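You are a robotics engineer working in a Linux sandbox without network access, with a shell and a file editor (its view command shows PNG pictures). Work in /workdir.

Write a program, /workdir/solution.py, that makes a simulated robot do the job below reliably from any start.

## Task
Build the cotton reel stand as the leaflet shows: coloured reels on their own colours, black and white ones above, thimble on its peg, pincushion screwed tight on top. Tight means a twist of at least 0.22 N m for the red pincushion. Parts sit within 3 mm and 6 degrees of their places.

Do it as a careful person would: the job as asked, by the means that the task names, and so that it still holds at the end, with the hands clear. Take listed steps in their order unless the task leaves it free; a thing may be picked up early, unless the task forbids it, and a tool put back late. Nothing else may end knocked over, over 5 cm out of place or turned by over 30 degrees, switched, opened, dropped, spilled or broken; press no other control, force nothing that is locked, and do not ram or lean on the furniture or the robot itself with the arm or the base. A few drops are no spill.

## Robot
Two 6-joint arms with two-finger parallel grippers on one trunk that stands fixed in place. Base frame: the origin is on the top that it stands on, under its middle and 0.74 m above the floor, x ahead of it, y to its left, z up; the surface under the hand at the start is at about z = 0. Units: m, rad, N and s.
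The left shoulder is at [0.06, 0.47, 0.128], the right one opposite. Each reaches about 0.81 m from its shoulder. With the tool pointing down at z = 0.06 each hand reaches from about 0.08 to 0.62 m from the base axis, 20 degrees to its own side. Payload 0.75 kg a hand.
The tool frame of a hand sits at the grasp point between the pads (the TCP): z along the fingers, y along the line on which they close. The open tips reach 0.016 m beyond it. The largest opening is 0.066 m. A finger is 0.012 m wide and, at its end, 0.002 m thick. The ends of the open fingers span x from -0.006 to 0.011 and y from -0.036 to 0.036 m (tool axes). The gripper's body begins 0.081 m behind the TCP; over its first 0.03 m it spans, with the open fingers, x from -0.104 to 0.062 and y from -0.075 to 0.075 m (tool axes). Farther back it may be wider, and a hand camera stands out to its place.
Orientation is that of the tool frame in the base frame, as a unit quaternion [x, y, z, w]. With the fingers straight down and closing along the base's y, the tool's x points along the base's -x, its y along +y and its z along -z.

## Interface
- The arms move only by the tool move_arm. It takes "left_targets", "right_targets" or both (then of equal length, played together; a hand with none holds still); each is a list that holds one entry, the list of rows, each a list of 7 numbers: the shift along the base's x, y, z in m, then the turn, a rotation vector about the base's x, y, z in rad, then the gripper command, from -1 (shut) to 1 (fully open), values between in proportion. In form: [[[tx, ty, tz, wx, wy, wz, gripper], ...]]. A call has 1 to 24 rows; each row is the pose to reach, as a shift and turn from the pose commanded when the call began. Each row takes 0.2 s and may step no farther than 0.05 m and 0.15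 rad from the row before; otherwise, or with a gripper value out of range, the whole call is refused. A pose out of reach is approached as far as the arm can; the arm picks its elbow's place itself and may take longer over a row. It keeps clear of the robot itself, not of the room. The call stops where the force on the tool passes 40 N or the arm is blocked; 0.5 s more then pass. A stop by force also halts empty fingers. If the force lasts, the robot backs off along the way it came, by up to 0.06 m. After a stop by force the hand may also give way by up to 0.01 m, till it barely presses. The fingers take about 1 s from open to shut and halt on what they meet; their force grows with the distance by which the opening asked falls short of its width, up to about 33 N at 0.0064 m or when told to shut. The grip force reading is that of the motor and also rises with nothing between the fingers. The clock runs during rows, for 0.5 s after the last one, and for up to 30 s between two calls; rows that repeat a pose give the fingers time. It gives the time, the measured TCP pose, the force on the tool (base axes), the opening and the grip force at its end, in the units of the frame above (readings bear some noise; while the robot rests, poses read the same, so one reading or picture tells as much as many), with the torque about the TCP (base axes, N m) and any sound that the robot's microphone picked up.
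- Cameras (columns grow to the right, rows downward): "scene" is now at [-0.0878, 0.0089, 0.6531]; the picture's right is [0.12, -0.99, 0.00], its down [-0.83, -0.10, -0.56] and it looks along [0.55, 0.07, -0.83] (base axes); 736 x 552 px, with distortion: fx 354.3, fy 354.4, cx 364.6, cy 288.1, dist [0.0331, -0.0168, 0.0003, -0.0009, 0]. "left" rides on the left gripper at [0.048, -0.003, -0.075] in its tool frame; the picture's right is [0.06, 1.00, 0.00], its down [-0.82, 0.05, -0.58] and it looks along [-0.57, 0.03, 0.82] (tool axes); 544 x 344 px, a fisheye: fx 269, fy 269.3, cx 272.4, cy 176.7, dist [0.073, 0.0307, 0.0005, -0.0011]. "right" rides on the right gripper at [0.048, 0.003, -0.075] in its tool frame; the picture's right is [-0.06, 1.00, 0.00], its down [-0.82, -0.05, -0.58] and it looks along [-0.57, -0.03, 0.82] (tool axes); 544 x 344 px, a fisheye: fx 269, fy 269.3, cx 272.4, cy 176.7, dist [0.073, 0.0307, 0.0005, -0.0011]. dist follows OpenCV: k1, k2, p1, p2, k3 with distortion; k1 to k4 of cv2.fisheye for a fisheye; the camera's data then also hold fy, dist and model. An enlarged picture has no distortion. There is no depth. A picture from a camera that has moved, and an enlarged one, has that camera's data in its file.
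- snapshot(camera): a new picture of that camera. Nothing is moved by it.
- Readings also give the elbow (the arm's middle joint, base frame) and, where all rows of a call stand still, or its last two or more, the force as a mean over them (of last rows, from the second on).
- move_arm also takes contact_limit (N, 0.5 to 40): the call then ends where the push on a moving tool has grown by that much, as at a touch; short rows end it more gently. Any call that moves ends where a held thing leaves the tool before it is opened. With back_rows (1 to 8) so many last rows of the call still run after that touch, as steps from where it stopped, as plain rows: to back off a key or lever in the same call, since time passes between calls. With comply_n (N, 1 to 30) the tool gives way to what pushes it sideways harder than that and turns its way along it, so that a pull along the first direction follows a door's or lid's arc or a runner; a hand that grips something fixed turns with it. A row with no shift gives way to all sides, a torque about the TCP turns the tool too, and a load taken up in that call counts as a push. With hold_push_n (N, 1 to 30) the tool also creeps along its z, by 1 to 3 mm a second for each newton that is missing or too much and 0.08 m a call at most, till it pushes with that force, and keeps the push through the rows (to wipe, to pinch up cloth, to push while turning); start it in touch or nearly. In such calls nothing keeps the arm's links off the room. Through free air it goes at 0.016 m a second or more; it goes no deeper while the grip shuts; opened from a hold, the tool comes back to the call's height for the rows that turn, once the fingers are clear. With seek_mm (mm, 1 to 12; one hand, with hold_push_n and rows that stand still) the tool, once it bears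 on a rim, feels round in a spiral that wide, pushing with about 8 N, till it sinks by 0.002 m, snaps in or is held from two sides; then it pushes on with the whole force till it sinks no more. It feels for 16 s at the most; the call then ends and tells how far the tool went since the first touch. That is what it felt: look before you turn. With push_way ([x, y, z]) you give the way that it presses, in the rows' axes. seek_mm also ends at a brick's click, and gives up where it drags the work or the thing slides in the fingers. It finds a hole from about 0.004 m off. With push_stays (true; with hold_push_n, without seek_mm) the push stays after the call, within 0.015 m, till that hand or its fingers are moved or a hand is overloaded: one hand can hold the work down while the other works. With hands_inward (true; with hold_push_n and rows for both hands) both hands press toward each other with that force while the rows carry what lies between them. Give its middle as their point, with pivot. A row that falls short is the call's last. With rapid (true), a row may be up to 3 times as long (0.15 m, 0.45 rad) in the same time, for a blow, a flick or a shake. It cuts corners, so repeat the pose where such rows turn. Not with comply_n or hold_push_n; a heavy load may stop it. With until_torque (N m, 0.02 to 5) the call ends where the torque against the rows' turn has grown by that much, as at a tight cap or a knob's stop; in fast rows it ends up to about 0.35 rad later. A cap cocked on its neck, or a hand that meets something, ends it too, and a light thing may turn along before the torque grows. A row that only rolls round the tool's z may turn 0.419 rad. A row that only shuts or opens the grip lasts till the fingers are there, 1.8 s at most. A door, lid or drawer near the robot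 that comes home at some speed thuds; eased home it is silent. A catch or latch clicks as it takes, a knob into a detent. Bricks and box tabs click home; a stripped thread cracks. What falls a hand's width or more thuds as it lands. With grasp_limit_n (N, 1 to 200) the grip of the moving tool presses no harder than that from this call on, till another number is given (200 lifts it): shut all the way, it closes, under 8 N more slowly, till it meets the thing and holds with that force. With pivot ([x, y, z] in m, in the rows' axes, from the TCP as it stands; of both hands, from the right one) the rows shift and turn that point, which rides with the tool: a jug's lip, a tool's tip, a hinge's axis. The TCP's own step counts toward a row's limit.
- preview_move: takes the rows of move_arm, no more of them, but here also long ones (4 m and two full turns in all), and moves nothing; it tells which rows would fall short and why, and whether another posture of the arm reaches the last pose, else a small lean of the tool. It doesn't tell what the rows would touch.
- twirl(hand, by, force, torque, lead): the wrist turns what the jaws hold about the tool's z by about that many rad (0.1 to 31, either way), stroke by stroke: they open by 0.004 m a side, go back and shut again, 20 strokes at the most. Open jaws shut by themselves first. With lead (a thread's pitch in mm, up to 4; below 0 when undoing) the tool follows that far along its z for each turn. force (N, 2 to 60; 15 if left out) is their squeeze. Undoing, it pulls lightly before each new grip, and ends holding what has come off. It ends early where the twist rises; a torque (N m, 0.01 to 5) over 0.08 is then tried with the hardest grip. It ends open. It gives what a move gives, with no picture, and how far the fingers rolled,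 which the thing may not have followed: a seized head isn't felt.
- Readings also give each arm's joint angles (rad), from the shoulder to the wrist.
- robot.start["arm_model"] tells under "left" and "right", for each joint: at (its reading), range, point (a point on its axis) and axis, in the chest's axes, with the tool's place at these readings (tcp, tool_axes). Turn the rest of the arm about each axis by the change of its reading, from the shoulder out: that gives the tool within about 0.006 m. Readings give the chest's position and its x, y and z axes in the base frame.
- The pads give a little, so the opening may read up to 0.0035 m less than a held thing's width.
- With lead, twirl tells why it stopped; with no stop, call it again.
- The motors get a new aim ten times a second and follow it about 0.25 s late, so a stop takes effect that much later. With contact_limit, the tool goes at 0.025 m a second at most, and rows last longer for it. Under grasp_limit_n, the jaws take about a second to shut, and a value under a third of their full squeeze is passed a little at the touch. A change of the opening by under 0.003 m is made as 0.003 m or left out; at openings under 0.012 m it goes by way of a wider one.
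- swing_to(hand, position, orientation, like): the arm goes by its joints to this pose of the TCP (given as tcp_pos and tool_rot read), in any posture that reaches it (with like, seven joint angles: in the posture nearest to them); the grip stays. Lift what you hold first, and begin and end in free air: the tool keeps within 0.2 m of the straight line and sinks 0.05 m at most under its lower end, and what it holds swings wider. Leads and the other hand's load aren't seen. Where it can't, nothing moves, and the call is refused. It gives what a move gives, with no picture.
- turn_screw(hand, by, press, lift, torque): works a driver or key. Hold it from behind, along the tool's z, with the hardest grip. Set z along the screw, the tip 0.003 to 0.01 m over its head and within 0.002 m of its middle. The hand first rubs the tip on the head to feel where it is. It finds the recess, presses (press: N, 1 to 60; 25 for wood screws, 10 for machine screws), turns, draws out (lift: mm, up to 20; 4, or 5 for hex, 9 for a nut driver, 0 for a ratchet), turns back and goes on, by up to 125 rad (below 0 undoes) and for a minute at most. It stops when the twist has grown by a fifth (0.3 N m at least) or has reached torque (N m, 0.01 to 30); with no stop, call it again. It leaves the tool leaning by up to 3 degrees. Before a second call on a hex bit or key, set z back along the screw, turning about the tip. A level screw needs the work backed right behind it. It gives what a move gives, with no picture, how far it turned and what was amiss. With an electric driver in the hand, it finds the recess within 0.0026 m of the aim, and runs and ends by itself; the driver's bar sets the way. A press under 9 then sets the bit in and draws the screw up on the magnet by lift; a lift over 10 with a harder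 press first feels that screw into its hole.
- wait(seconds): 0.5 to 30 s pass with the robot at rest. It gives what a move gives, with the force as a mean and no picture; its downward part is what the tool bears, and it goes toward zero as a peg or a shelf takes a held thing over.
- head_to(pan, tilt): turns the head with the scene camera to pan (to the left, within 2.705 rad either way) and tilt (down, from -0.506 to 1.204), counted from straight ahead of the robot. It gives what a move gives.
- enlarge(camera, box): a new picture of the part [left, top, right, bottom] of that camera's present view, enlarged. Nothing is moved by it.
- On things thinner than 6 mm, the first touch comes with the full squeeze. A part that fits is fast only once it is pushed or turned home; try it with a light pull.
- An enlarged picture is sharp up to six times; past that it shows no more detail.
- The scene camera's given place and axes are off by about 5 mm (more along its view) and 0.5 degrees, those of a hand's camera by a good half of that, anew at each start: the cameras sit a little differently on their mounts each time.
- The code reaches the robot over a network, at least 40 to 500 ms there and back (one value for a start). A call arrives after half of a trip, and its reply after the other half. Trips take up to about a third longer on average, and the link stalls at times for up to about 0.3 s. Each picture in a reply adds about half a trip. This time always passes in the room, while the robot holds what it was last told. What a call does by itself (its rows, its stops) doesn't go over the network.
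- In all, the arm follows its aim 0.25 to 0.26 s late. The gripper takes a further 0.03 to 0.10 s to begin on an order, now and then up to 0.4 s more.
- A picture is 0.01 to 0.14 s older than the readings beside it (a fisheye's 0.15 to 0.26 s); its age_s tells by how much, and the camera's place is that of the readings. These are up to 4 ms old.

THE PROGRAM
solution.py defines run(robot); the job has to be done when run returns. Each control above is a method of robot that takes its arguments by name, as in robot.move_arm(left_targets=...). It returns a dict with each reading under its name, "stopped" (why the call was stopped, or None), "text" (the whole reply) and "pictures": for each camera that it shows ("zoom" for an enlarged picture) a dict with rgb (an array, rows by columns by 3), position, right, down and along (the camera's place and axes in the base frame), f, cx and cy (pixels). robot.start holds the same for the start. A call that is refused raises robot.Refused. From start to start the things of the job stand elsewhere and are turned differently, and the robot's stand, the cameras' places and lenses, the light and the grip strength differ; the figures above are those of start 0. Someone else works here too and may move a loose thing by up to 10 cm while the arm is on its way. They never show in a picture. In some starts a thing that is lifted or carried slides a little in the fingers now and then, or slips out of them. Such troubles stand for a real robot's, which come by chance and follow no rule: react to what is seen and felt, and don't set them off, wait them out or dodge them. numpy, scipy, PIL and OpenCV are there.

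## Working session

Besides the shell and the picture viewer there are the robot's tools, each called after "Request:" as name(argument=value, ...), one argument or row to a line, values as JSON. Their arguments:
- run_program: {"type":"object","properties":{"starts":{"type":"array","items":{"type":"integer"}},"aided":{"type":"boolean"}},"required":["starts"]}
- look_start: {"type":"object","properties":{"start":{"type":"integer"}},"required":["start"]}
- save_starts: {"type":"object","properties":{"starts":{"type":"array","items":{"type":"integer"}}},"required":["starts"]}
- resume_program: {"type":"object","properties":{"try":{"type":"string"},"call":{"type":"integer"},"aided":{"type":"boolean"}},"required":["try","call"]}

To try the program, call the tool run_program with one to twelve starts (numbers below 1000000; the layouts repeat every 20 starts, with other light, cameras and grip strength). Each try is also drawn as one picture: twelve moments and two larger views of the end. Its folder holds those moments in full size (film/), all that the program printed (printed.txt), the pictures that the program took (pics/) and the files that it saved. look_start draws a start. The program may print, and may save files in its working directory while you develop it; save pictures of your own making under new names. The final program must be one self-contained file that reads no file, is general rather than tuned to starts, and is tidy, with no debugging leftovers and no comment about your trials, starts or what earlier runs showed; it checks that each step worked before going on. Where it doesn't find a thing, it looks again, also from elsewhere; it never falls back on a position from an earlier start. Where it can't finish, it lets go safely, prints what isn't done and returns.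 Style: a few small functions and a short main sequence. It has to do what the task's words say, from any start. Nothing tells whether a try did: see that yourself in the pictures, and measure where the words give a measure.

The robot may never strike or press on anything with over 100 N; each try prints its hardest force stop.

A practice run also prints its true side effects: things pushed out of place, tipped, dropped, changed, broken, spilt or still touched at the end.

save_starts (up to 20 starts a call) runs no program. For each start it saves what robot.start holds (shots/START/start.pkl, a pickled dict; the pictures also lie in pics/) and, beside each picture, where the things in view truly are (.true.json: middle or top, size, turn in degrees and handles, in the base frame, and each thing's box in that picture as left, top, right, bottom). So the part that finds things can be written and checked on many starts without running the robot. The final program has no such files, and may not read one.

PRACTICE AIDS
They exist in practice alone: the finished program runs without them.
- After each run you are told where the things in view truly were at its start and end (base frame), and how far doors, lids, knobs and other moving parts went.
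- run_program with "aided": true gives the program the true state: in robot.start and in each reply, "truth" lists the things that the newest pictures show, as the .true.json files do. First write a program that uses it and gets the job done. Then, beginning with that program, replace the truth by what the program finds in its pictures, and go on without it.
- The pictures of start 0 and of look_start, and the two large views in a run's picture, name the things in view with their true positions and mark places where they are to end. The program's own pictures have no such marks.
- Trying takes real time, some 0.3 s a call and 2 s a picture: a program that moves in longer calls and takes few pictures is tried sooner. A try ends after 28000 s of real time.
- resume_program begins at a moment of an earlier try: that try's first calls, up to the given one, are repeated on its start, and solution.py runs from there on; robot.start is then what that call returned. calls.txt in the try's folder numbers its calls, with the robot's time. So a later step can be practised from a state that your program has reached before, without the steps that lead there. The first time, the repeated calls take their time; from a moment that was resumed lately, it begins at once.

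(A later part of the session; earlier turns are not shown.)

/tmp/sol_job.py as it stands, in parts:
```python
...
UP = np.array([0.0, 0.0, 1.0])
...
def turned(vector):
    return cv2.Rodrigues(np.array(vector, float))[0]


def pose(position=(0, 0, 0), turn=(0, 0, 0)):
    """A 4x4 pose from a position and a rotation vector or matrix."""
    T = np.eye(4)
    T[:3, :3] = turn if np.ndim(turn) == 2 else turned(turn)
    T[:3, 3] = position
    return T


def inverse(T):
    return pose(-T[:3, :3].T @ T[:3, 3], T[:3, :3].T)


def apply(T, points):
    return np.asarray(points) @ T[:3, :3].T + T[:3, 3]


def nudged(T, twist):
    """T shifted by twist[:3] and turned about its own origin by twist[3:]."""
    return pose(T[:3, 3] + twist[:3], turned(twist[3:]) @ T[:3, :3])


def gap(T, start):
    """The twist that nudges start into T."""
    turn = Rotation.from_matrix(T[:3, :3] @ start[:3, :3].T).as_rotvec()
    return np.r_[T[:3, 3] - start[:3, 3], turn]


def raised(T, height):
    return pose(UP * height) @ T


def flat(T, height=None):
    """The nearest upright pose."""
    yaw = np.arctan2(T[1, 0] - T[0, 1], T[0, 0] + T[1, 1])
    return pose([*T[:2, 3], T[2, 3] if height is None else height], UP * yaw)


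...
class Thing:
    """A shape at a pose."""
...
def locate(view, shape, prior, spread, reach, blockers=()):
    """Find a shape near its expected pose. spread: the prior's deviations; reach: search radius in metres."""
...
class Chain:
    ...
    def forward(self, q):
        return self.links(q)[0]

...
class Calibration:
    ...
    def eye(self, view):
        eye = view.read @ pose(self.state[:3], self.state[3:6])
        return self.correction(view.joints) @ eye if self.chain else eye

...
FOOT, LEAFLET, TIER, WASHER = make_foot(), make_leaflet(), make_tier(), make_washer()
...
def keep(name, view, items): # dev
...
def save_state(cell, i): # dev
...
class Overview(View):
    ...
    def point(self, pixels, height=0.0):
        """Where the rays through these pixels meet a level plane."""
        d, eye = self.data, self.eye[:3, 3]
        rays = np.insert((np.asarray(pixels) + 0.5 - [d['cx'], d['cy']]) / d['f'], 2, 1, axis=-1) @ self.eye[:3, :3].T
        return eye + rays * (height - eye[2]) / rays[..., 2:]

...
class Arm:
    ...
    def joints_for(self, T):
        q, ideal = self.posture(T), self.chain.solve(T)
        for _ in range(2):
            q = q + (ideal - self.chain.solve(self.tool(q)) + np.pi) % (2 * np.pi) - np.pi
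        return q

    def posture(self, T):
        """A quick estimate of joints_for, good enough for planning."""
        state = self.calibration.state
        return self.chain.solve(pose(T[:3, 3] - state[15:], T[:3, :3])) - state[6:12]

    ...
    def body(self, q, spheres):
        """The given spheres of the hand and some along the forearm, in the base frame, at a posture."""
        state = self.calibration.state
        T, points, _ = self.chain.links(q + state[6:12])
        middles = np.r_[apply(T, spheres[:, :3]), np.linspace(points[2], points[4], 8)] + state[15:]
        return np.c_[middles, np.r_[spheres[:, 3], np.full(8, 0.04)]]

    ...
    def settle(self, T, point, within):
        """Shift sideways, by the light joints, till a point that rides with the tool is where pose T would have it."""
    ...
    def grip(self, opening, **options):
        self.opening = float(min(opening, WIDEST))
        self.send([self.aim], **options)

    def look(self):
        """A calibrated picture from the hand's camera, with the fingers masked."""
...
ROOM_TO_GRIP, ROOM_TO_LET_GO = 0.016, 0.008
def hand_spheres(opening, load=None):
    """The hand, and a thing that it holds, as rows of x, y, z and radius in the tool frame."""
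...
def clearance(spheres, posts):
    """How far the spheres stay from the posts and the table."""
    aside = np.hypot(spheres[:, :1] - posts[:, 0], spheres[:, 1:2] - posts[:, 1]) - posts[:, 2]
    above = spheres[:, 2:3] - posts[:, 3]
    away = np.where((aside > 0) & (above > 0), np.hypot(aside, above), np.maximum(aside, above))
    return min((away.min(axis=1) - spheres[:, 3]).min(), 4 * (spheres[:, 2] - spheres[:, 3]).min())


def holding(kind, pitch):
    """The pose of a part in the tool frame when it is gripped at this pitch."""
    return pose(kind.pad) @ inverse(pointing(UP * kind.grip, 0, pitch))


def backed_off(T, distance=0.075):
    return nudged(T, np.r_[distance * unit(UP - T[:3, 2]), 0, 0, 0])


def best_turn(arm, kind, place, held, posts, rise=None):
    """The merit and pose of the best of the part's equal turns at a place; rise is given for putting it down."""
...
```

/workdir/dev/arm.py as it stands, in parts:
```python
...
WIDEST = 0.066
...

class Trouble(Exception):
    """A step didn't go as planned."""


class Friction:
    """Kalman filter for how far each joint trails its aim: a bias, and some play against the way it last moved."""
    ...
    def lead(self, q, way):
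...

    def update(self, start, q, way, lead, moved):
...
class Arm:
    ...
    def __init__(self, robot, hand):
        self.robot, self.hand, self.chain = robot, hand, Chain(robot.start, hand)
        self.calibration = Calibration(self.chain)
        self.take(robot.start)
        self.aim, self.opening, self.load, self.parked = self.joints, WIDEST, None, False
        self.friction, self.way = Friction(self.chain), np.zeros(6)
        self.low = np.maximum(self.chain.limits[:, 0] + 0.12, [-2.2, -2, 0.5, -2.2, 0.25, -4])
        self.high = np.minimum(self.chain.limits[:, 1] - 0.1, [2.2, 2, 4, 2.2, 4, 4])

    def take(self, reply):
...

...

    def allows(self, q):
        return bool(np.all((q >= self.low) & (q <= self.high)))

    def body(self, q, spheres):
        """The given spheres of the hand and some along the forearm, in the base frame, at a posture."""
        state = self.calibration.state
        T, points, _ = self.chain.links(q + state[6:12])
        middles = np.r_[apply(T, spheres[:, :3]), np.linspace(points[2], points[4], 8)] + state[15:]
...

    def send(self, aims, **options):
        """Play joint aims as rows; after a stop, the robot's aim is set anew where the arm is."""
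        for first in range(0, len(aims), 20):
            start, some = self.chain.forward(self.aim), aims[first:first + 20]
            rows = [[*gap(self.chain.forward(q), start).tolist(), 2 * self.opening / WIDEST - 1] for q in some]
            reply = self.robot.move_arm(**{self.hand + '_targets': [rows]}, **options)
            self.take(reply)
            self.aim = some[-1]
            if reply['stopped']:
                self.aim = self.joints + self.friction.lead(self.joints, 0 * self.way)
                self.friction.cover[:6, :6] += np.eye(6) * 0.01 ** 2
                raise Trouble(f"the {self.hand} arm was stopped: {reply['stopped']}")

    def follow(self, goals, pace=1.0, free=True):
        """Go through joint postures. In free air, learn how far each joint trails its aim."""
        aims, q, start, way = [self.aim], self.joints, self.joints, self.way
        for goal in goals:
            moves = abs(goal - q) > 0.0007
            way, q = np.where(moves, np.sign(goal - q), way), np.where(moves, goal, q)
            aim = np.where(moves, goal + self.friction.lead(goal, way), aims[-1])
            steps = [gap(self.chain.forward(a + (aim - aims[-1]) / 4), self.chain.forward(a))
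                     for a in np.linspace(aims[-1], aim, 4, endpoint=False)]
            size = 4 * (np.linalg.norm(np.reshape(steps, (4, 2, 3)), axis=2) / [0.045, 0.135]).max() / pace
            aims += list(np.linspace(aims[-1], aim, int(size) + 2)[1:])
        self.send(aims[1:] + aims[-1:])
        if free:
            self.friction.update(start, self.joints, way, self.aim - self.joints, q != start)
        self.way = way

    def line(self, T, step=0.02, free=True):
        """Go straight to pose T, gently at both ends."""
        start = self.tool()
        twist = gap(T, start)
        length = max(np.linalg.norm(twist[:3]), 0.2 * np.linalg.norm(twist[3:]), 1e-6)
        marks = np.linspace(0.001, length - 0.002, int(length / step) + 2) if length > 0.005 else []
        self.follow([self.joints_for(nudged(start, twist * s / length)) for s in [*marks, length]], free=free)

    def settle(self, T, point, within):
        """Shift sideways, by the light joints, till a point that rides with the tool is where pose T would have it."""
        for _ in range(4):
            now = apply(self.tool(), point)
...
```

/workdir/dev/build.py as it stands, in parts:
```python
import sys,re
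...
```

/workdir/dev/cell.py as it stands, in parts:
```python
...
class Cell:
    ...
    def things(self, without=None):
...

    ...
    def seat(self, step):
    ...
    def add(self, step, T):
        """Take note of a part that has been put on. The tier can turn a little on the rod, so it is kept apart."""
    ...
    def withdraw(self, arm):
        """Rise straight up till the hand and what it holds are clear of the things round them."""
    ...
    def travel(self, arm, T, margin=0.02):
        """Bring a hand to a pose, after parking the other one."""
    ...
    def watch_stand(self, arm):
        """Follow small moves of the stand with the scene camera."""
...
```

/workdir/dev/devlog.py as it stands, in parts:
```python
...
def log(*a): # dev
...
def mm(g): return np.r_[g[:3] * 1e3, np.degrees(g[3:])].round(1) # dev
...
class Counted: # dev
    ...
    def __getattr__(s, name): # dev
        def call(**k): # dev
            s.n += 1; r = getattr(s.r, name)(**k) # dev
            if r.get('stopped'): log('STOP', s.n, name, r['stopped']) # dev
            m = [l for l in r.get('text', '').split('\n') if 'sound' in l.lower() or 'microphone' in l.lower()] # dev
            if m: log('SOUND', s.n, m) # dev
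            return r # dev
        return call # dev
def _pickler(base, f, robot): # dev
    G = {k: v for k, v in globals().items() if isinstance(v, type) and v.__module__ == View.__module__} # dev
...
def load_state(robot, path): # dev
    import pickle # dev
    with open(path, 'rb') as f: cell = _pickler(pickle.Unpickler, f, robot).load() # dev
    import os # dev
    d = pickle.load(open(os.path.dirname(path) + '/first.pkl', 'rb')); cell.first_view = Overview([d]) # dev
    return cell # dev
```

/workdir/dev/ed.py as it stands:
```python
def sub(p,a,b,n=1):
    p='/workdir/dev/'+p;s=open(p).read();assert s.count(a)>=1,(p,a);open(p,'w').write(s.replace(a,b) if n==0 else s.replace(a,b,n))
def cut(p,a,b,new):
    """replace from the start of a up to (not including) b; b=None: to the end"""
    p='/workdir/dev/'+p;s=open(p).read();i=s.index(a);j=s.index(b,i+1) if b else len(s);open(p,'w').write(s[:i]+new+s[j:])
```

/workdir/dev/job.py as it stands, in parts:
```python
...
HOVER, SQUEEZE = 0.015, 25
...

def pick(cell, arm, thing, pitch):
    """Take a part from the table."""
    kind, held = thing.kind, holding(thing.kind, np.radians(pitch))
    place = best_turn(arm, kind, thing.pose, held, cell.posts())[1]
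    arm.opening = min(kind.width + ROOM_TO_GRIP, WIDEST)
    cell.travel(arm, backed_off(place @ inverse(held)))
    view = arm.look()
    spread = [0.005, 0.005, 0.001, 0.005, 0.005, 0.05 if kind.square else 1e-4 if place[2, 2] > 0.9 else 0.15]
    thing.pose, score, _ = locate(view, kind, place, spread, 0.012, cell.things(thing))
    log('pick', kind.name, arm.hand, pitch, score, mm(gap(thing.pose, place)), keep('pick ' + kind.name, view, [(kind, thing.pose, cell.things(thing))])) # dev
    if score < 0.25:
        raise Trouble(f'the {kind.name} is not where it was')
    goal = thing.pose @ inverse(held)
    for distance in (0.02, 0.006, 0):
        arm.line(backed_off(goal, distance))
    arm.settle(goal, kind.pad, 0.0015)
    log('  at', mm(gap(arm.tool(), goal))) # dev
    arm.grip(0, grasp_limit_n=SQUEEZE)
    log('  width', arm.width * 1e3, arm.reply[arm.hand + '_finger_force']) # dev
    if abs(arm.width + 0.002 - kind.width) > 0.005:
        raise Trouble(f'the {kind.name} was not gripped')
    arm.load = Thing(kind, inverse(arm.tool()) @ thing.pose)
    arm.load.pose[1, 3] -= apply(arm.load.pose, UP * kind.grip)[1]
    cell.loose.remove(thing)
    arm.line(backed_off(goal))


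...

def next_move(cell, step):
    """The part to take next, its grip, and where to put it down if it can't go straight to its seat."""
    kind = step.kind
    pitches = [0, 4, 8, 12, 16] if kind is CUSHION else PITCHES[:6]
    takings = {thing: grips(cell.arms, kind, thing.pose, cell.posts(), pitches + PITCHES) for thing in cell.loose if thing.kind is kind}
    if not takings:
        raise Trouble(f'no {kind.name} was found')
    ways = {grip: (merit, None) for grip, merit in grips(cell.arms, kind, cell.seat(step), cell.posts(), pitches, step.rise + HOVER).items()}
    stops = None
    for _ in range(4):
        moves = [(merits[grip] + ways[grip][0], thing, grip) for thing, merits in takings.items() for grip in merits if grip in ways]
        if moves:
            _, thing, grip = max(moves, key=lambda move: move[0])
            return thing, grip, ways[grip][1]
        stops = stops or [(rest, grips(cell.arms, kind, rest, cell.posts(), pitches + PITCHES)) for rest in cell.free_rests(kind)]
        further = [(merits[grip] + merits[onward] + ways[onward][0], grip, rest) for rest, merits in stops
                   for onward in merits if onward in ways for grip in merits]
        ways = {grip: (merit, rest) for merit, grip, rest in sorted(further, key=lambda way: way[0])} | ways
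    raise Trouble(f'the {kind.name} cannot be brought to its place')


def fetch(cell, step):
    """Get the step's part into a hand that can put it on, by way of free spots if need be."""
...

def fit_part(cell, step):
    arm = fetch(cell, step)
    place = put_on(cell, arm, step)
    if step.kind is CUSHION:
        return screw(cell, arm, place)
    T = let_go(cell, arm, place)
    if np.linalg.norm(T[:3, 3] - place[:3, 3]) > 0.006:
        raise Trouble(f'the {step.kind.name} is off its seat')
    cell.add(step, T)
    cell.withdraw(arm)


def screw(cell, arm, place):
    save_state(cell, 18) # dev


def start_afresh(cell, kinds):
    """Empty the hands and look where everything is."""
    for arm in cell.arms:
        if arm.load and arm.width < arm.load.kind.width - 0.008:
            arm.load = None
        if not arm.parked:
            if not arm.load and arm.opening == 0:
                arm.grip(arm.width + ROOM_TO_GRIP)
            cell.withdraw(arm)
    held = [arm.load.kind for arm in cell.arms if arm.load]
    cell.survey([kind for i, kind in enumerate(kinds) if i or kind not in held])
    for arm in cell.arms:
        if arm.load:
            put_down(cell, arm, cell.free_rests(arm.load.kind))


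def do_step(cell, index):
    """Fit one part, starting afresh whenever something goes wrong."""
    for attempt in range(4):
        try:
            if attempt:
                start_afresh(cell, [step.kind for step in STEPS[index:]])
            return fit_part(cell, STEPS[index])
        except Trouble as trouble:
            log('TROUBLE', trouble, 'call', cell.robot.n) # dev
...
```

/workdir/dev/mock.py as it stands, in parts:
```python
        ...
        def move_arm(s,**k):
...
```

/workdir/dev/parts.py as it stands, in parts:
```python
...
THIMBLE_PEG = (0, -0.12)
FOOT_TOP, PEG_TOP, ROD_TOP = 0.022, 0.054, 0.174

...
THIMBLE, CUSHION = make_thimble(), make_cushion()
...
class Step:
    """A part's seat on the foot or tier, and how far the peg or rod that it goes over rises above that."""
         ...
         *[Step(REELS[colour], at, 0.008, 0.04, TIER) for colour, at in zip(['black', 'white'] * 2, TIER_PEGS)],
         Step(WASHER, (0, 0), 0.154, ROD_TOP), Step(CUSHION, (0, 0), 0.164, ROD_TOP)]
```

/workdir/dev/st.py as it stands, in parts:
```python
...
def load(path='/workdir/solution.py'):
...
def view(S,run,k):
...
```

View /tmp/m.png

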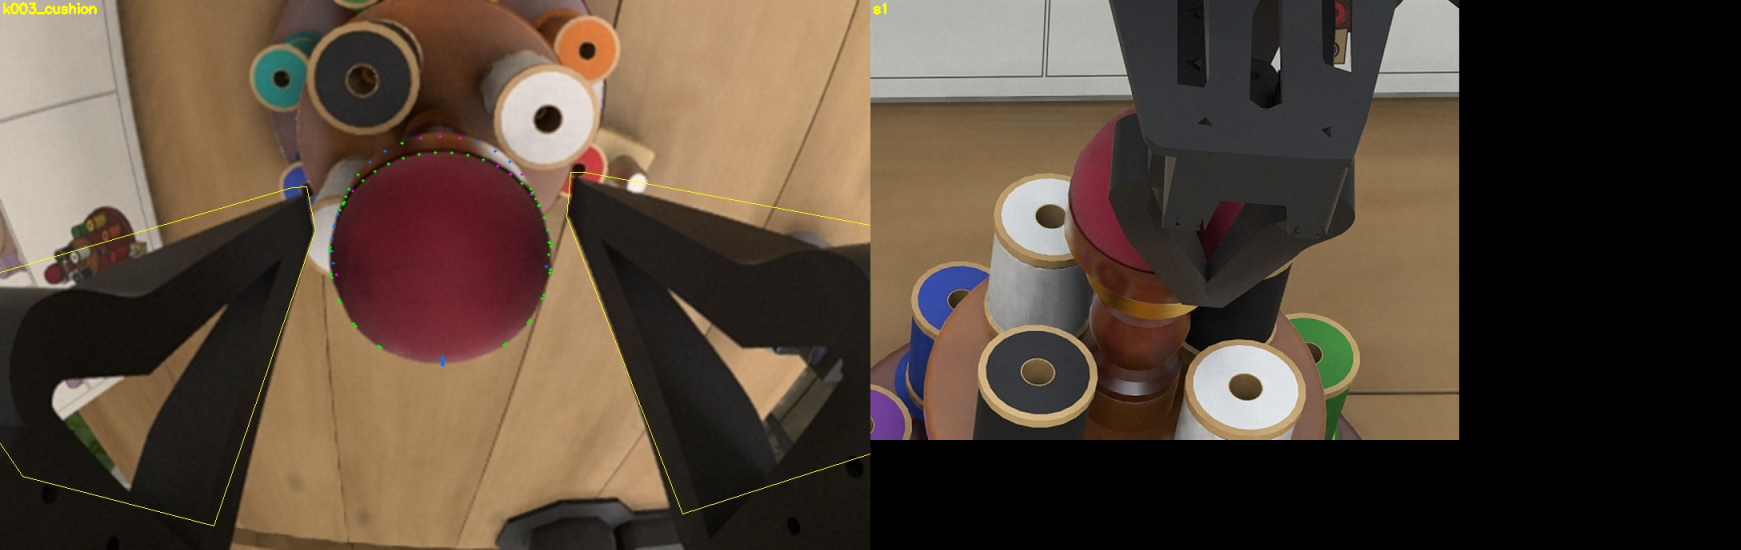

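```bash
cd /workdir
cd dev; python3 - <<'E'
from ed import *
# arm: keep-out, guard, torque stop
sub('arm.py',"""

class Trouble(Exception):""","""KEEP_OFF_BASE = np.array([[0, 0.018, -0.065, 0.185], [0, -0.018, -0.065, 0.185], [-0.13, 0, -0.165, 0.135], [0, 0, 0, 0.145]])


class Trouble(Exception):""")
sub('arm.py',"""    def allows(self, q):
        return bool(np.all((q >= self.low) & (q <= self.high)))
""","""    def allows(self, q):
        \"\"\"Whether a posture is within the joints' ranges and as far from the arm's own base as the robot insists on.\"\"\"
        if np.any(q < self.low) or np.any(q > self.high) or any(abs(q - other).max() < 0.15 for other in self.shunned):
            return False
        away = apply(self.chain.forward(q), KEEP_OFF_BASE[:, :3]) - [*self.chain.shoulder[:2], 0.04]
        return bool(np.all(np.linalg.norm(away, axis=1) > KEEP_OFF_BASE[:, 3]))
""")
sub('arm.py',"self.friction, self.way = Friction(self.chain), np.zeros(6)","self.friction, self.way, self.shunned = Friction(self.chain), np.zeros(6), []")
cut('arm.py',"    def send(self","    def line(self",'''    def send(self, aims, **options):
        """Play joint aims as rows. Says whether they ran to their end rather than to a stop on torque."""
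        for first in range(0, len(aims), 20):
            start, some = self.chain.forward(self.aim), aims[first:first + 20]
            rows = [[*gap(self.chain.forward(q), start).tolist(), 2 * self.opening / WIDEST - 1] for q in some]
            reply = self.robot.move_arm(**{self.hand + '_targets': [rows]}, **options)
            self.take(reply)
            self.aim = some[-1]
            if reply['stopped']:
                self.lose_track()
                if 'torque grew' in reply['stopped']:
                    return False
                raise Trouble(f"the {self.hand} arm was stopped: {reply['stopped']}")
        return True

    def lose_track(self):
        """The robot has set its aim anew, about where the arm is."""
        self.aim = self.joints + self.friction.lead(self.joints, 0 * self.way)
        self.friction.cover[:6, :6] += np.eye(6) * 0.01 ** 2

    def follow(self, goals, pace=1.0, free=True, **options):
        """Go through joint postures. In free air, learn how far each joint trails its aim."""
        aims, q, start, way = [self.aim], self.joints, self.joints, self.way
        for goal in goals:
            moves = abs(goal - q) > 0.0007
            way, q = np.where(moves, np.sign(goal - q), way), np.where(moves, goal, q)
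            aim = np.where(moves, goal + self.friction.lead(goal, way), aims[-1])
            steps = [gap(self.chain.forward(a + (aim - aims[-1]) / 4), self.chain.forward(a))
                     for a in np.linspace(aims[-1], aim, 4, endpoint=False)]
            size = 4 * (np.linalg.norm(np.reshape(steps, (4, 2, 3)), axis=2) / [0.045, 0.135]).max() / pace
            aims += list(np.linspace(aims[-1], aim, int(size) + 2)[1:])
        self.way = way
        if not self.send(aims[1:] + aims[-1:], **options):
            return False
        if free:
            miss = gap(self.chain.forward(self.joints), self.chain.forward(q))
            if np.linalg.norm(miss[:3]) > 0.008: log('   miss', mm(miss)) # dev
            if np.linalg.norm(miss[:3]) > 0.025 or np.linalg.norm(miss[3:]) > 0.15:
                self.shunned.append(q)
                self.lose_track()
                raise Trouble(f'the {self.hand} arm fell short')
            self.friction.update(start, self.joints, way, self.aim - self.joints, q != start)
        return True

''')
sub('devlog.py',"""            if m: log('SOUND', s.n, m) # dev""","""            if m: log('SOUND', s.n, m) # dev
            m = [l for l in r.get('text', '').split('\\n') if name == 'move_arm' and l and not l.startswith(('left_', 'right_', 'chest', 'head', 'time_s', 'stopped')) and 'allow a turn' not in l] # dev
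            if m: log('TEXT', s.n, m) # dev""")
sub('devlog.py',"    return cell # dev","    for a in cell.arms: a.__dict__.setdefault('shunned', []) # dev\n    return cell # dev")
sub('parts.py',"Step(CUSHION, (0, 0), 0.164, ROD_TOP)","Step(CUSHION, (0, 0), 0.164 + THREAD, ROD_TOP)")
sub('parts.py',"FOOT_TOP, PEG_TOP, ROD_TOP = 0.022, 0.054, 0.174","FOOT_TOP, PEG_TOP, ROD_TOP, THREAD = 0.022, 0.054, 0.174, 0.004")
E
cat > /tmp/f.py <<'E'
import sys,time; sys.path.insert(0,'/workdir/dev')
from st import *
import subprocess; subprocess.run('python3 /workdir/dev/build.py job',shell=True)
S=load(); from_=S
kinds={k.name:k for k in [S.FOOT,S.LEAFLET]+[s.kind for s in S.STEPS]}
def mount(hand):
    s=1 if hand=='left' else -1
    R=np.array([[0.06*s,1,0],[-.82,.05*s,-.58],[-.57,.03*s,.82]]).T
    return S.pose([.048,-.003*s,-.075],S.Rotation.from_matrix(R).as_matrix())
def wide(view,kind,T0):
    fits=[]
    about=S.pose(kind.pad)
    for tip in (0,-.2,.2,-.4,.4):
        for slide in (0,0.009,0.018):
            guess=about@S.pose(S.UP*slide,[0,tip,0])@S.inverse(about)@T0
            T,score,_=S.locate(view,kind,guess,[.005,.001,.005,.03,.1,.03],.008)
            fits.append((score,T,tip,slide))
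    return sorted(fits,key=lambda f:-f[0])
for run,k in (('013_start12',51),('013_start12',53),('013_start14',83),('013_start14',85),('013_start15',75),('013_start15',77),('013_start0',80),('013_start19',71)):
    v,items=view(S,run,k); name,T,_=items[0]
    hand=[l for l in open(f'/workdir/runs/{run}/log.txt').read().split(' k%03d'%k)[0].split('\n') if ' pick ' in l][-1]
    hand='left' if ' left ' in hand else 'right'
    tool=v.eye@S.inverse(mount(hand)); T0=S.inverse(tool)@T; v.eye=mount(hand)
    t=time.time(); f=wide(v,kinds[name],T0)
    print(run,k,name,'%.1fs'%(time.time()-t),*['%.2f %s'%(x[0],S.mm(S.gap(x[1],T0))[[0,2,4]]) for x in f[:5]])
E
python3 /tmp/f.py | cut -c1-220
```

```text
built 1434 lines
013_start12 51 pink reel 0.9s 0.56 [16.8  6.3 29.3] 0.56 [16.8  6.4 29.3] 0.23 [ 8.9 14.  18.9] 0.23 [15.2 -3.7 20.6] 0.20 [ 7.8  5.4 14.1]
013_start12 53 pink reel 1.1s 0.61 [16.2 11.4 29.3] 0.60 [16.2 11.4 29.3] 0.23 [13.  11.4 11.9] 0.22 [12.9 12.1 12.5] 0.20 [ 0.2 -0.   0.5]
013_start14 83 white reel 1.0s 0.63 [ 4.4 -5.4 17.1] 0.63 [ 4.4 -5.4 17. ] 0.63 [ 4.3 -5.3 17. ] 0.63 [ 4.4 -5.3 17.1] 0.20 [-0.9 -2.8 -7.8]
013_start14 85 white reel 1.0s 0.68 [ 4.3 -5.1 17.3] 0.68 [ 4.4 -5.1 17.3] 0.68 [ 4.3 -5.1 17.2] 0.68 [ 4.3 -5.1 17.3] 0.24 [ 4.5  1.8 23.2]
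013_start15 75 black reel 1.1s 0.37 [ 5.6 -7.5 23.1] 0.34 [ 2.5  3.9 23.3] 0.32 [ 1.9  4.3 22.1] 0.32 [ 1.9  4.2 21.9] 0.27 [ 3.2 -5.3 15.8]
013_start15 77 black reel 1.0s 0.36 [ 5.8 -7.5 23.6] 0.34 [ 2.3  4.1 23.1] 0.32 [ 1.8  4.5 22. ] 0.32 [ 1.8  4.5 22.1] 0.24 [ 0.2  7.2 18.9]
013_start0 80 black reel 1.1s 0.21 [-3.2  3.6  1.5] 0.18 [ 0.1 -0.4  0.1] 0.17 [ -7.8   5.6 -10.2] 0.16 [-0.8  4.4 11.8] 0.15 [ 2.2 -1.1  9. ]
013_start19 71 black reel 1.1s 0.19 [-5.5  3.1 -6.8] 0.18 [-0.6  0.5 -0.5] 0.17 [ 6.  -3.7  7.2] 0.17 [-13.1   5.5 -19.7] 0.16 [ -8.4   4.7 -11.8]
```

```bash
cd /workdir/dev; python3 - <<'E'
from ed import *
cut('job.py',"def pick(cell","def next_move(",'''def sight(cell, arm, thing, reach):
    """Find a thing again with the hand's camera."""
    view, before = arm.look(), thing.pose
    spin = 0.05 if thing.kind.square else 1e-4 if before[2, 2] > 0.9 else 0.15
    lift = 0.001 if before[2, 3] < 0.02 else 0.002
    thing.pose, score, _ = locate(view, thing.kind, before, [0.005, 0.005, lift, 0.005, 0.005, spin], reach, cell.things(thing))
    log('sight', thing.kind.name, arm.hand, score, mm(gap(thing.pose, before)), keep('sight ' + thing.kind.name, view, [(thing.kind, thing.pose, cell.things(thing))])) # dev
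    if score < 0.22:
        raise Trouble(f'the {thing.kind.name} is not where it was')


def close_on(arm, thing, goal, squeeze=SQUEEZE):
    """Bring the open fingers exactly to their goal and shut them."""
    kind = thing.kind
    arm.line(goal)
    arm.settle(goal, kind.pad, 0.0015)
    arm.grip(0, grasp_limit_n=squeeze)
    log('  at', mm(gap(arm.tool(), goal)), 'width', arm.width * 1e3, arm.reply[arm.hand + '_finger_force']) # dev
    if abs(arm.width + 0.002 - kind.width) > 0.005:
        raise Trouble(f'the {kind.name} was not gripped')
    arm.load = Thing(kind, inverse(arm.tool()) @ thing.pose)
    arm.load.pose[1, 3] -= apply(arm.load.pose, UP * kind.grip)[1]


def pick(cell, arm, thing, pitch):
    """Take a part from the table."""
    kind, held = thing.kind, holding(thing.kind, np.radians(pitch))
    log('pick', kind.name, arm.hand, pitch) # dev
    thing.pose = best_turn(arm, kind, thing.pose, held, cell.posts())[1]
    arm.opening = min(kind.width + ROOM_TO_GRIP, WIDEST)
    cell.travel(arm, backed_off(thing.pose @ inverse(held)))
    sight(cell, arm, thing, 0.012)
    goal = thing.pose @ inverse(held)
    for distance in (0.02, 0.006):
        arm.line(backed_off(goal, distance))
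    close_on(arm, thing, goal)
    cell.loose.remove(thing)
    arm.line(backed_off(goal))


def check_load(cell, arm, view):
    """See how the part sits in the fingers. Says whether it has slid or tipped by much."""
    load, eye, back = arm.load, view.eye, inverse(arm.tool())
    view.eye, blockers = back @ eye, [Thing(base.kind, back @ base.pose) for base in cell.bases.values()]
    T, score, _ = locate(view, load.kind, load.pose, [0.0015, 0.001, 0.0015, 0.02, 0.03, 0.02], 0.003, blockers)
    firm = score # dev
    if score < 0.58:
        guesses = [pose(load.kind.pad + UP * slide, [0, tip, 0]) @ pose(-load.kind.pad) @ load.pose
                   for tip in np.linspace(-0.52, 0.52, 9) for slide in (0, 0.008, 0.016)]
        fits = [locate(view, load.kind, guess, [0.005, 0.001, 0.005, 0.03, 0.1, 0.03], 0.008, blockers) for guess in guesses]
        T, score, _ = max([(T, score + 0.08, None), *fits], key=lambda fit: fit[1])
    view.eye, change = eye, gap(T, load.pose)
    log('  load', firm, score, mm(change), 'w', arm.width * 1e3, keep('load ' + load.kind.name, view, [(load.kind, arm.tool() @ T, list(cell.bases.values()))]) if firm < 0.35 else '') # dev
    if score < 0.28:
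        return False
    load.pose = T
    return np.linalg.norm(change[:3]) > 0.005 or np.linalg.norm(change[3:]) > 0.09


def aim_at(cell, arm, step, view):
    """The step's seat as it lies from the hand, found in the same picture as the held part."""
    base = cell.bases[step.base]
    blockers = [Thing(arm.load.kind, arm.held()), *cell.things(base)]
    spread = [0.001, 0.001, 0.0007, 0.003, 0.003, 0.07 if step.base is TIER else 0.01]
    T, score, _ = locate(view, base.kind, base.pose, spread, 0.002, blockers)
    log('  stand', score, mm(gap(T @ step.seat, cell.seat(step))), keep('put ' + step.kind.name, view, [(step.kind, blockers[0].pose, []), (base.kind, T, blockers)])) # dev
    if score < 0.25:
        return cell.seat(step)
    if step.base is TIER:
        base.pose = nudged(base.pose, gap(T, base.pose) * [0, 0, 0, 0, 0, 1])
    return flat(T @ step.seat)


def height_over(arm, place):
    return arm.held()[2, 3] - place[2, 3]


def line_up(arm, place, height):
    """Bring the held part's underside to just above this height over the place."""
    goal = place @ inverse(arm.load.pose)
    for more in (0.009, 0.004):
        arm.line(raised(goal, height + more))
    arm.settle(raised(goal, height), arm.load.pose[:3, 3], 0.0007)
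    log('  over', mm(gap(arm.held(), raised(place, height)))) # dev


def slide_down(cell, arm, place, rise):
    """Lower the held part along its peg, stage by stage. Says whether it got to its seat."""
    goal = place @ inverse(arm.load.pose)
    for height in np.linspace(rise, -0.001, int(rise / 0.024) + 2)[1:]:
        arm.line(raised(goal, height), 0.005, free=False)
        log('  down', mm(gap(arm.held(), raised(place, height))), np.array(arm.reply[arm.hand + '_force'])) # dev
        if height_over(arm, place) > height + 0.01:
            return False
    if height_over(arm, place) > 0.0015:
        arm.line(raised(goal, -0.003 - height_over(arm, place)), 0.005, free=False)
    check_load(cell, arm, arm.look())
    log('  seat', mm(gap(arm.held(), place))) # dev
    return height_over(arm, place) < min(0.004, rise / 2) and np.linalg.norm(gap(arm.held(), place)[:2]) < 0.007


def put_on(cell, arm, step):
    """Bring the held part over its peg and lower it onto its seat."""
    for attempt in range(8):
        place = best_turn(arm, step.kind, cell.seat(step), arm.load.pose, cell.posts(), step.rise + HOVER)[1]
        if place is None:
            raise Trouble(f'the {step.kind.name} is held askew')
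        turn = inverse(cell.seat(step)) @ place
        cell.travel(arm, raised(place @ inverse(arm.load.pose), step.rise + HOVER))
        cell.watch_stand(arm)
        view = arm.look()
        if check_load(cell, arm, view):
            continue
        place = aim_at(cell, arm, step, view) @ turn
        feel = pose(turned(UP * 2.4 * attempt)[0] * 0.0012 * (attempt > 2))
        line_up(arm, feel @ place, step.rise)
        if slide_down(cell, arm, feel @ place, step.rise):
            return place
        arm.line(raised(arm.tool(), step.rise + HOVER - height_over(arm, place)), 0.01, free=False)
    raise Trouble(f'the {step.kind.name} does not go on')


def let_go(cell, arm, place):
    """Open the fingers as far as there is room and lift them off the part. Gives the pose in which it stays."""
    kind = arm.load.kind
    openings = [min(kind.width + more, WIDEST) for more in (0.024, 0.018, 0.013, ROOM_TO_LET_GO)]
    arm.load = None
    arm.grip(next((w for w in openings if clearance(arm.body(arm.joints, hand_spheres(w)), cell.posts()) > 0.003), openings[-1]))
    arm.rise(0.035)
    view = arm.look()
    spread = [0.003, 0.003, 0.0015, 0.01, 0.01, 0.05 if kind.square or place[2, 2] < 0.9 else 1e-3]
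    T, score, _ = locate(view, kind, place, spread, 0.005, cell.things())
    log('  check', score, mm(gap(T, place)), 'open', arm.opening * 1e3, keep('check ' + kind.name, view, [(kind, T, cell.things())])) # dev
    if score < 0.2:
        raise Trouble(f'the {kind.name} did not stay')
    return T


def put_down(cell, arm, rests):
    """Put the held part on the table, in the first of these poses that the hand can bring it to."""
    kind = arm.load.kind
    for _ in range(3):
        places = (best_turn(arm, kind, rest, arm.load.pose, cell.posts(), 0.05)[1] for rest in rests)
        place = next((place for place in places if place is not None), None)
        if place is None:
            raise Trouble(f'there is no room to put the {kind.name} down')
        cell.travel(arm, raised(place @ inverse(arm.load.pose), 0.035))
        if not check_load(cell, arm, arm.look()):
            break
    line_up(arm, place, 0.002)
    arm.line(raised(place @ inverse(arm.load.pose), -0.002), 0.005, free=False)
    log('  put down', mm(gap(arm.held(), place))) # dev
    cell.loose.append(Thing(kind, nudged(place, gap(let_go(cell, arm, place), place) * [1, 1, 0, 0, 0, 1])))
    cell.withdraw(arm)


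''')
cut('job.py',"def fit_part(","def start_afresh(",'''def fit_part(cell, step):
    arm = fetch(cell, step)
    place = put_on(cell, arm, step)
    if step.kind is CUSHION:
        save_state(cell, 18) # dev
        for sense in (-1, 1):
            turn_cushion(arm, sense * turning_room(cell, arm, arm.tool(), sense))
        place = flat(arm.held())
    T = let_go(cell, arm, place)
    if np.linalg.norm(T[:3, 3] - place[:3, 3]) > 0.006:
        raise Trouble(f'the {step.kind.name} is off its seat')
    cell.add(step, T)
    cell.withdraw(arm)


# ---------------------------------------------------------------- screwing the pincushion down

STROKE_STEP, TIGHT = 0.11, 0.38


def screwed(T, axis, angle):
    """Pose T turned clockwise about the upright line through a point."""
    return pose(axis, -UP * angle) @ pose(-axis) @ T


def turning_room(cell, arm, T, sense):
    """How far the hand can turn about the rod from pose T; sense 1 is clockwise."""
    spheres, posts, angle = hand_spheres(WIDEST), cell.posts(cell.bases.get(CUSHION)), 0
    while angle < 5:
        q = arm.posture(screwed(raised(T, 0.005), cell.stand.pose[:3, 3], sense * (angle + 1.5 * STROKE_STEP)))
        if not arm.allows(q) or clearance(arm.body(q, spheres), posts) < 0.005:
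            break
        angle += STROKE_STEP
    return angle


def turn_cushion(arm, angle, **options):
    """Turn the held pincushion about its axis, bearing down a little. Says whether it turned freely."""
    start, axis = arm.tool(), arm.held()[:3, 3]
    angles = np.linspace(0, angle, int(abs(angle) / STROKE_STEP) + 2)[1:]
    done = arm.follow([arm.joints_for(screwed(raised(start, -0.001 - 0.0002 * a), axis, a)) for a in angles], free=False, **options)
    log('  turned', angle, done, mm(gap(arm.held(), start @ arm.load.pose)), 'twist', arm.twist(), 'F', np.array(arm.reply[arm.hand + '_force']), 'w', arm.width * 1e3) # dev
    return done


def longest_stroke(cell):
    """The arm, the grip and the first pose and angle of the best stroke that can be made about the rod."""
    strokes, cushion = [], cell.bases[CUSHION]
    for arm in cell.arms:
        for pitch in np.radians([0, 5, 10, 15, 20, 25, 32]):
            held = holding(CUSHION, pitch)
            place = best_turn(arm, CUSHION, cushion.pose, held, cell.posts(cushion), HOVER)[1]
            if place is not None:
                back, on = (turning_room(cell, arm, place @ inverse(held), sense) for sense in (-1, 1))
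                strokes.append((min(back + on, 3) - 3 * pitch, arm, held, screwed(place, place[:3, 3], -back), min(back + on, 5)))
    if not strokes:
        raise Trouble('no hand can turn the pincushion')
    return max(strokes, key=lambda stroke: stroke[0])[1:]


def tighten(arm):
    """Creep on till the wrist bears the full twist. Says whether it came to that."""
    start, axis = arm.tool(), arm.held()[:3, 3]
    for angle in np.arange(0.04, 0.9, 0.035):
        arm.follow([arm.joints_for(screwed(start, axis, angle))], free=False)
        twist = arm.twist()
        if twist > TIGHT:
            arm.send([arm.aim])
            twist = (twist + arm.twist()) / 2
        log('  creep', angle, twist, mm(gap(arm.held(), start @ arm.load.pose)), 'w', arm.width * 1e3) # dev
        if twist > TIGHT:
            arm.follow([arm.joints], free=False)
            return True
    return False


def screw_down(cell):
    """Turn the pincushion stroke by stroke till it sits on the washer and is tight."""
    arm, held, cushion_pose, angle = longest_stroke(cell)
    cushion, free, turned_by = cell.bases[CUSHION], True, 0
    cushion.pose, arm.opening = cushion_pose, WIDEST
    log('stroke', arm.hand, np.degrees(np.arccos(-held[2, 2])), angle) # dev
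    cell.travel(arm, raised(cushion.pose @ inverse(held), 0.04))
    while turned_by < 60:
        first = cushion.pose
        sight(cell, arm, cushion, 0.008)
        cushion.pose = pose(cushion.pose[:3, 3], first[:3, :3])
        close_on(arm, cushion, cushion.pose @ inverse(held), SQUEEZE if free else 200)
        tight = not free and tighten(arm)
        free = tight or not free or turn_cushion(arm, angle, until_torque=0.1)
        turned_by += angle
        arm.load = None
        arm.grip(WIDEST)
        if tight:
            break
        goal = cushion.pose @ inverse(held)
        back = gap(arm.tool(), goal)
        arm.follow([arm.joints_for(screwed(raised(goal, 0.003), cushion.pose[:3, 3], a)) for a in np.linspace(arm.turned_from(goal, angle), 0, 8)[1:]])
    else:
        raise Trouble('the pincushion does not get tight')


''')
E
grep -n "CUSHION" job.py cell.py | head -30
```

```text
job.py:169:    pitches = [0, 4, 8, 12, 16] if kind is CUSHION else PITCHES[:6]
job.py:201:    if step.kind is CUSHION:
job.py:225:    spheres, posts, angle = hand_spheres(WIDEST), cell.posts(cell.bases.get(CUSHION)), 0
job.py:245:    strokes, cushion = [], cell.bases[CUSHION]
job.py:248:            held = holding(CUSHION, pitch)
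job.py:249:            place = best_turn(arm, CUSHION, cushion.pose, held, cell.posts(cushion), HOVER)[1]
job.py:277:    cushion, free, turned_by = cell.bases[CUSHION], True, 0
```

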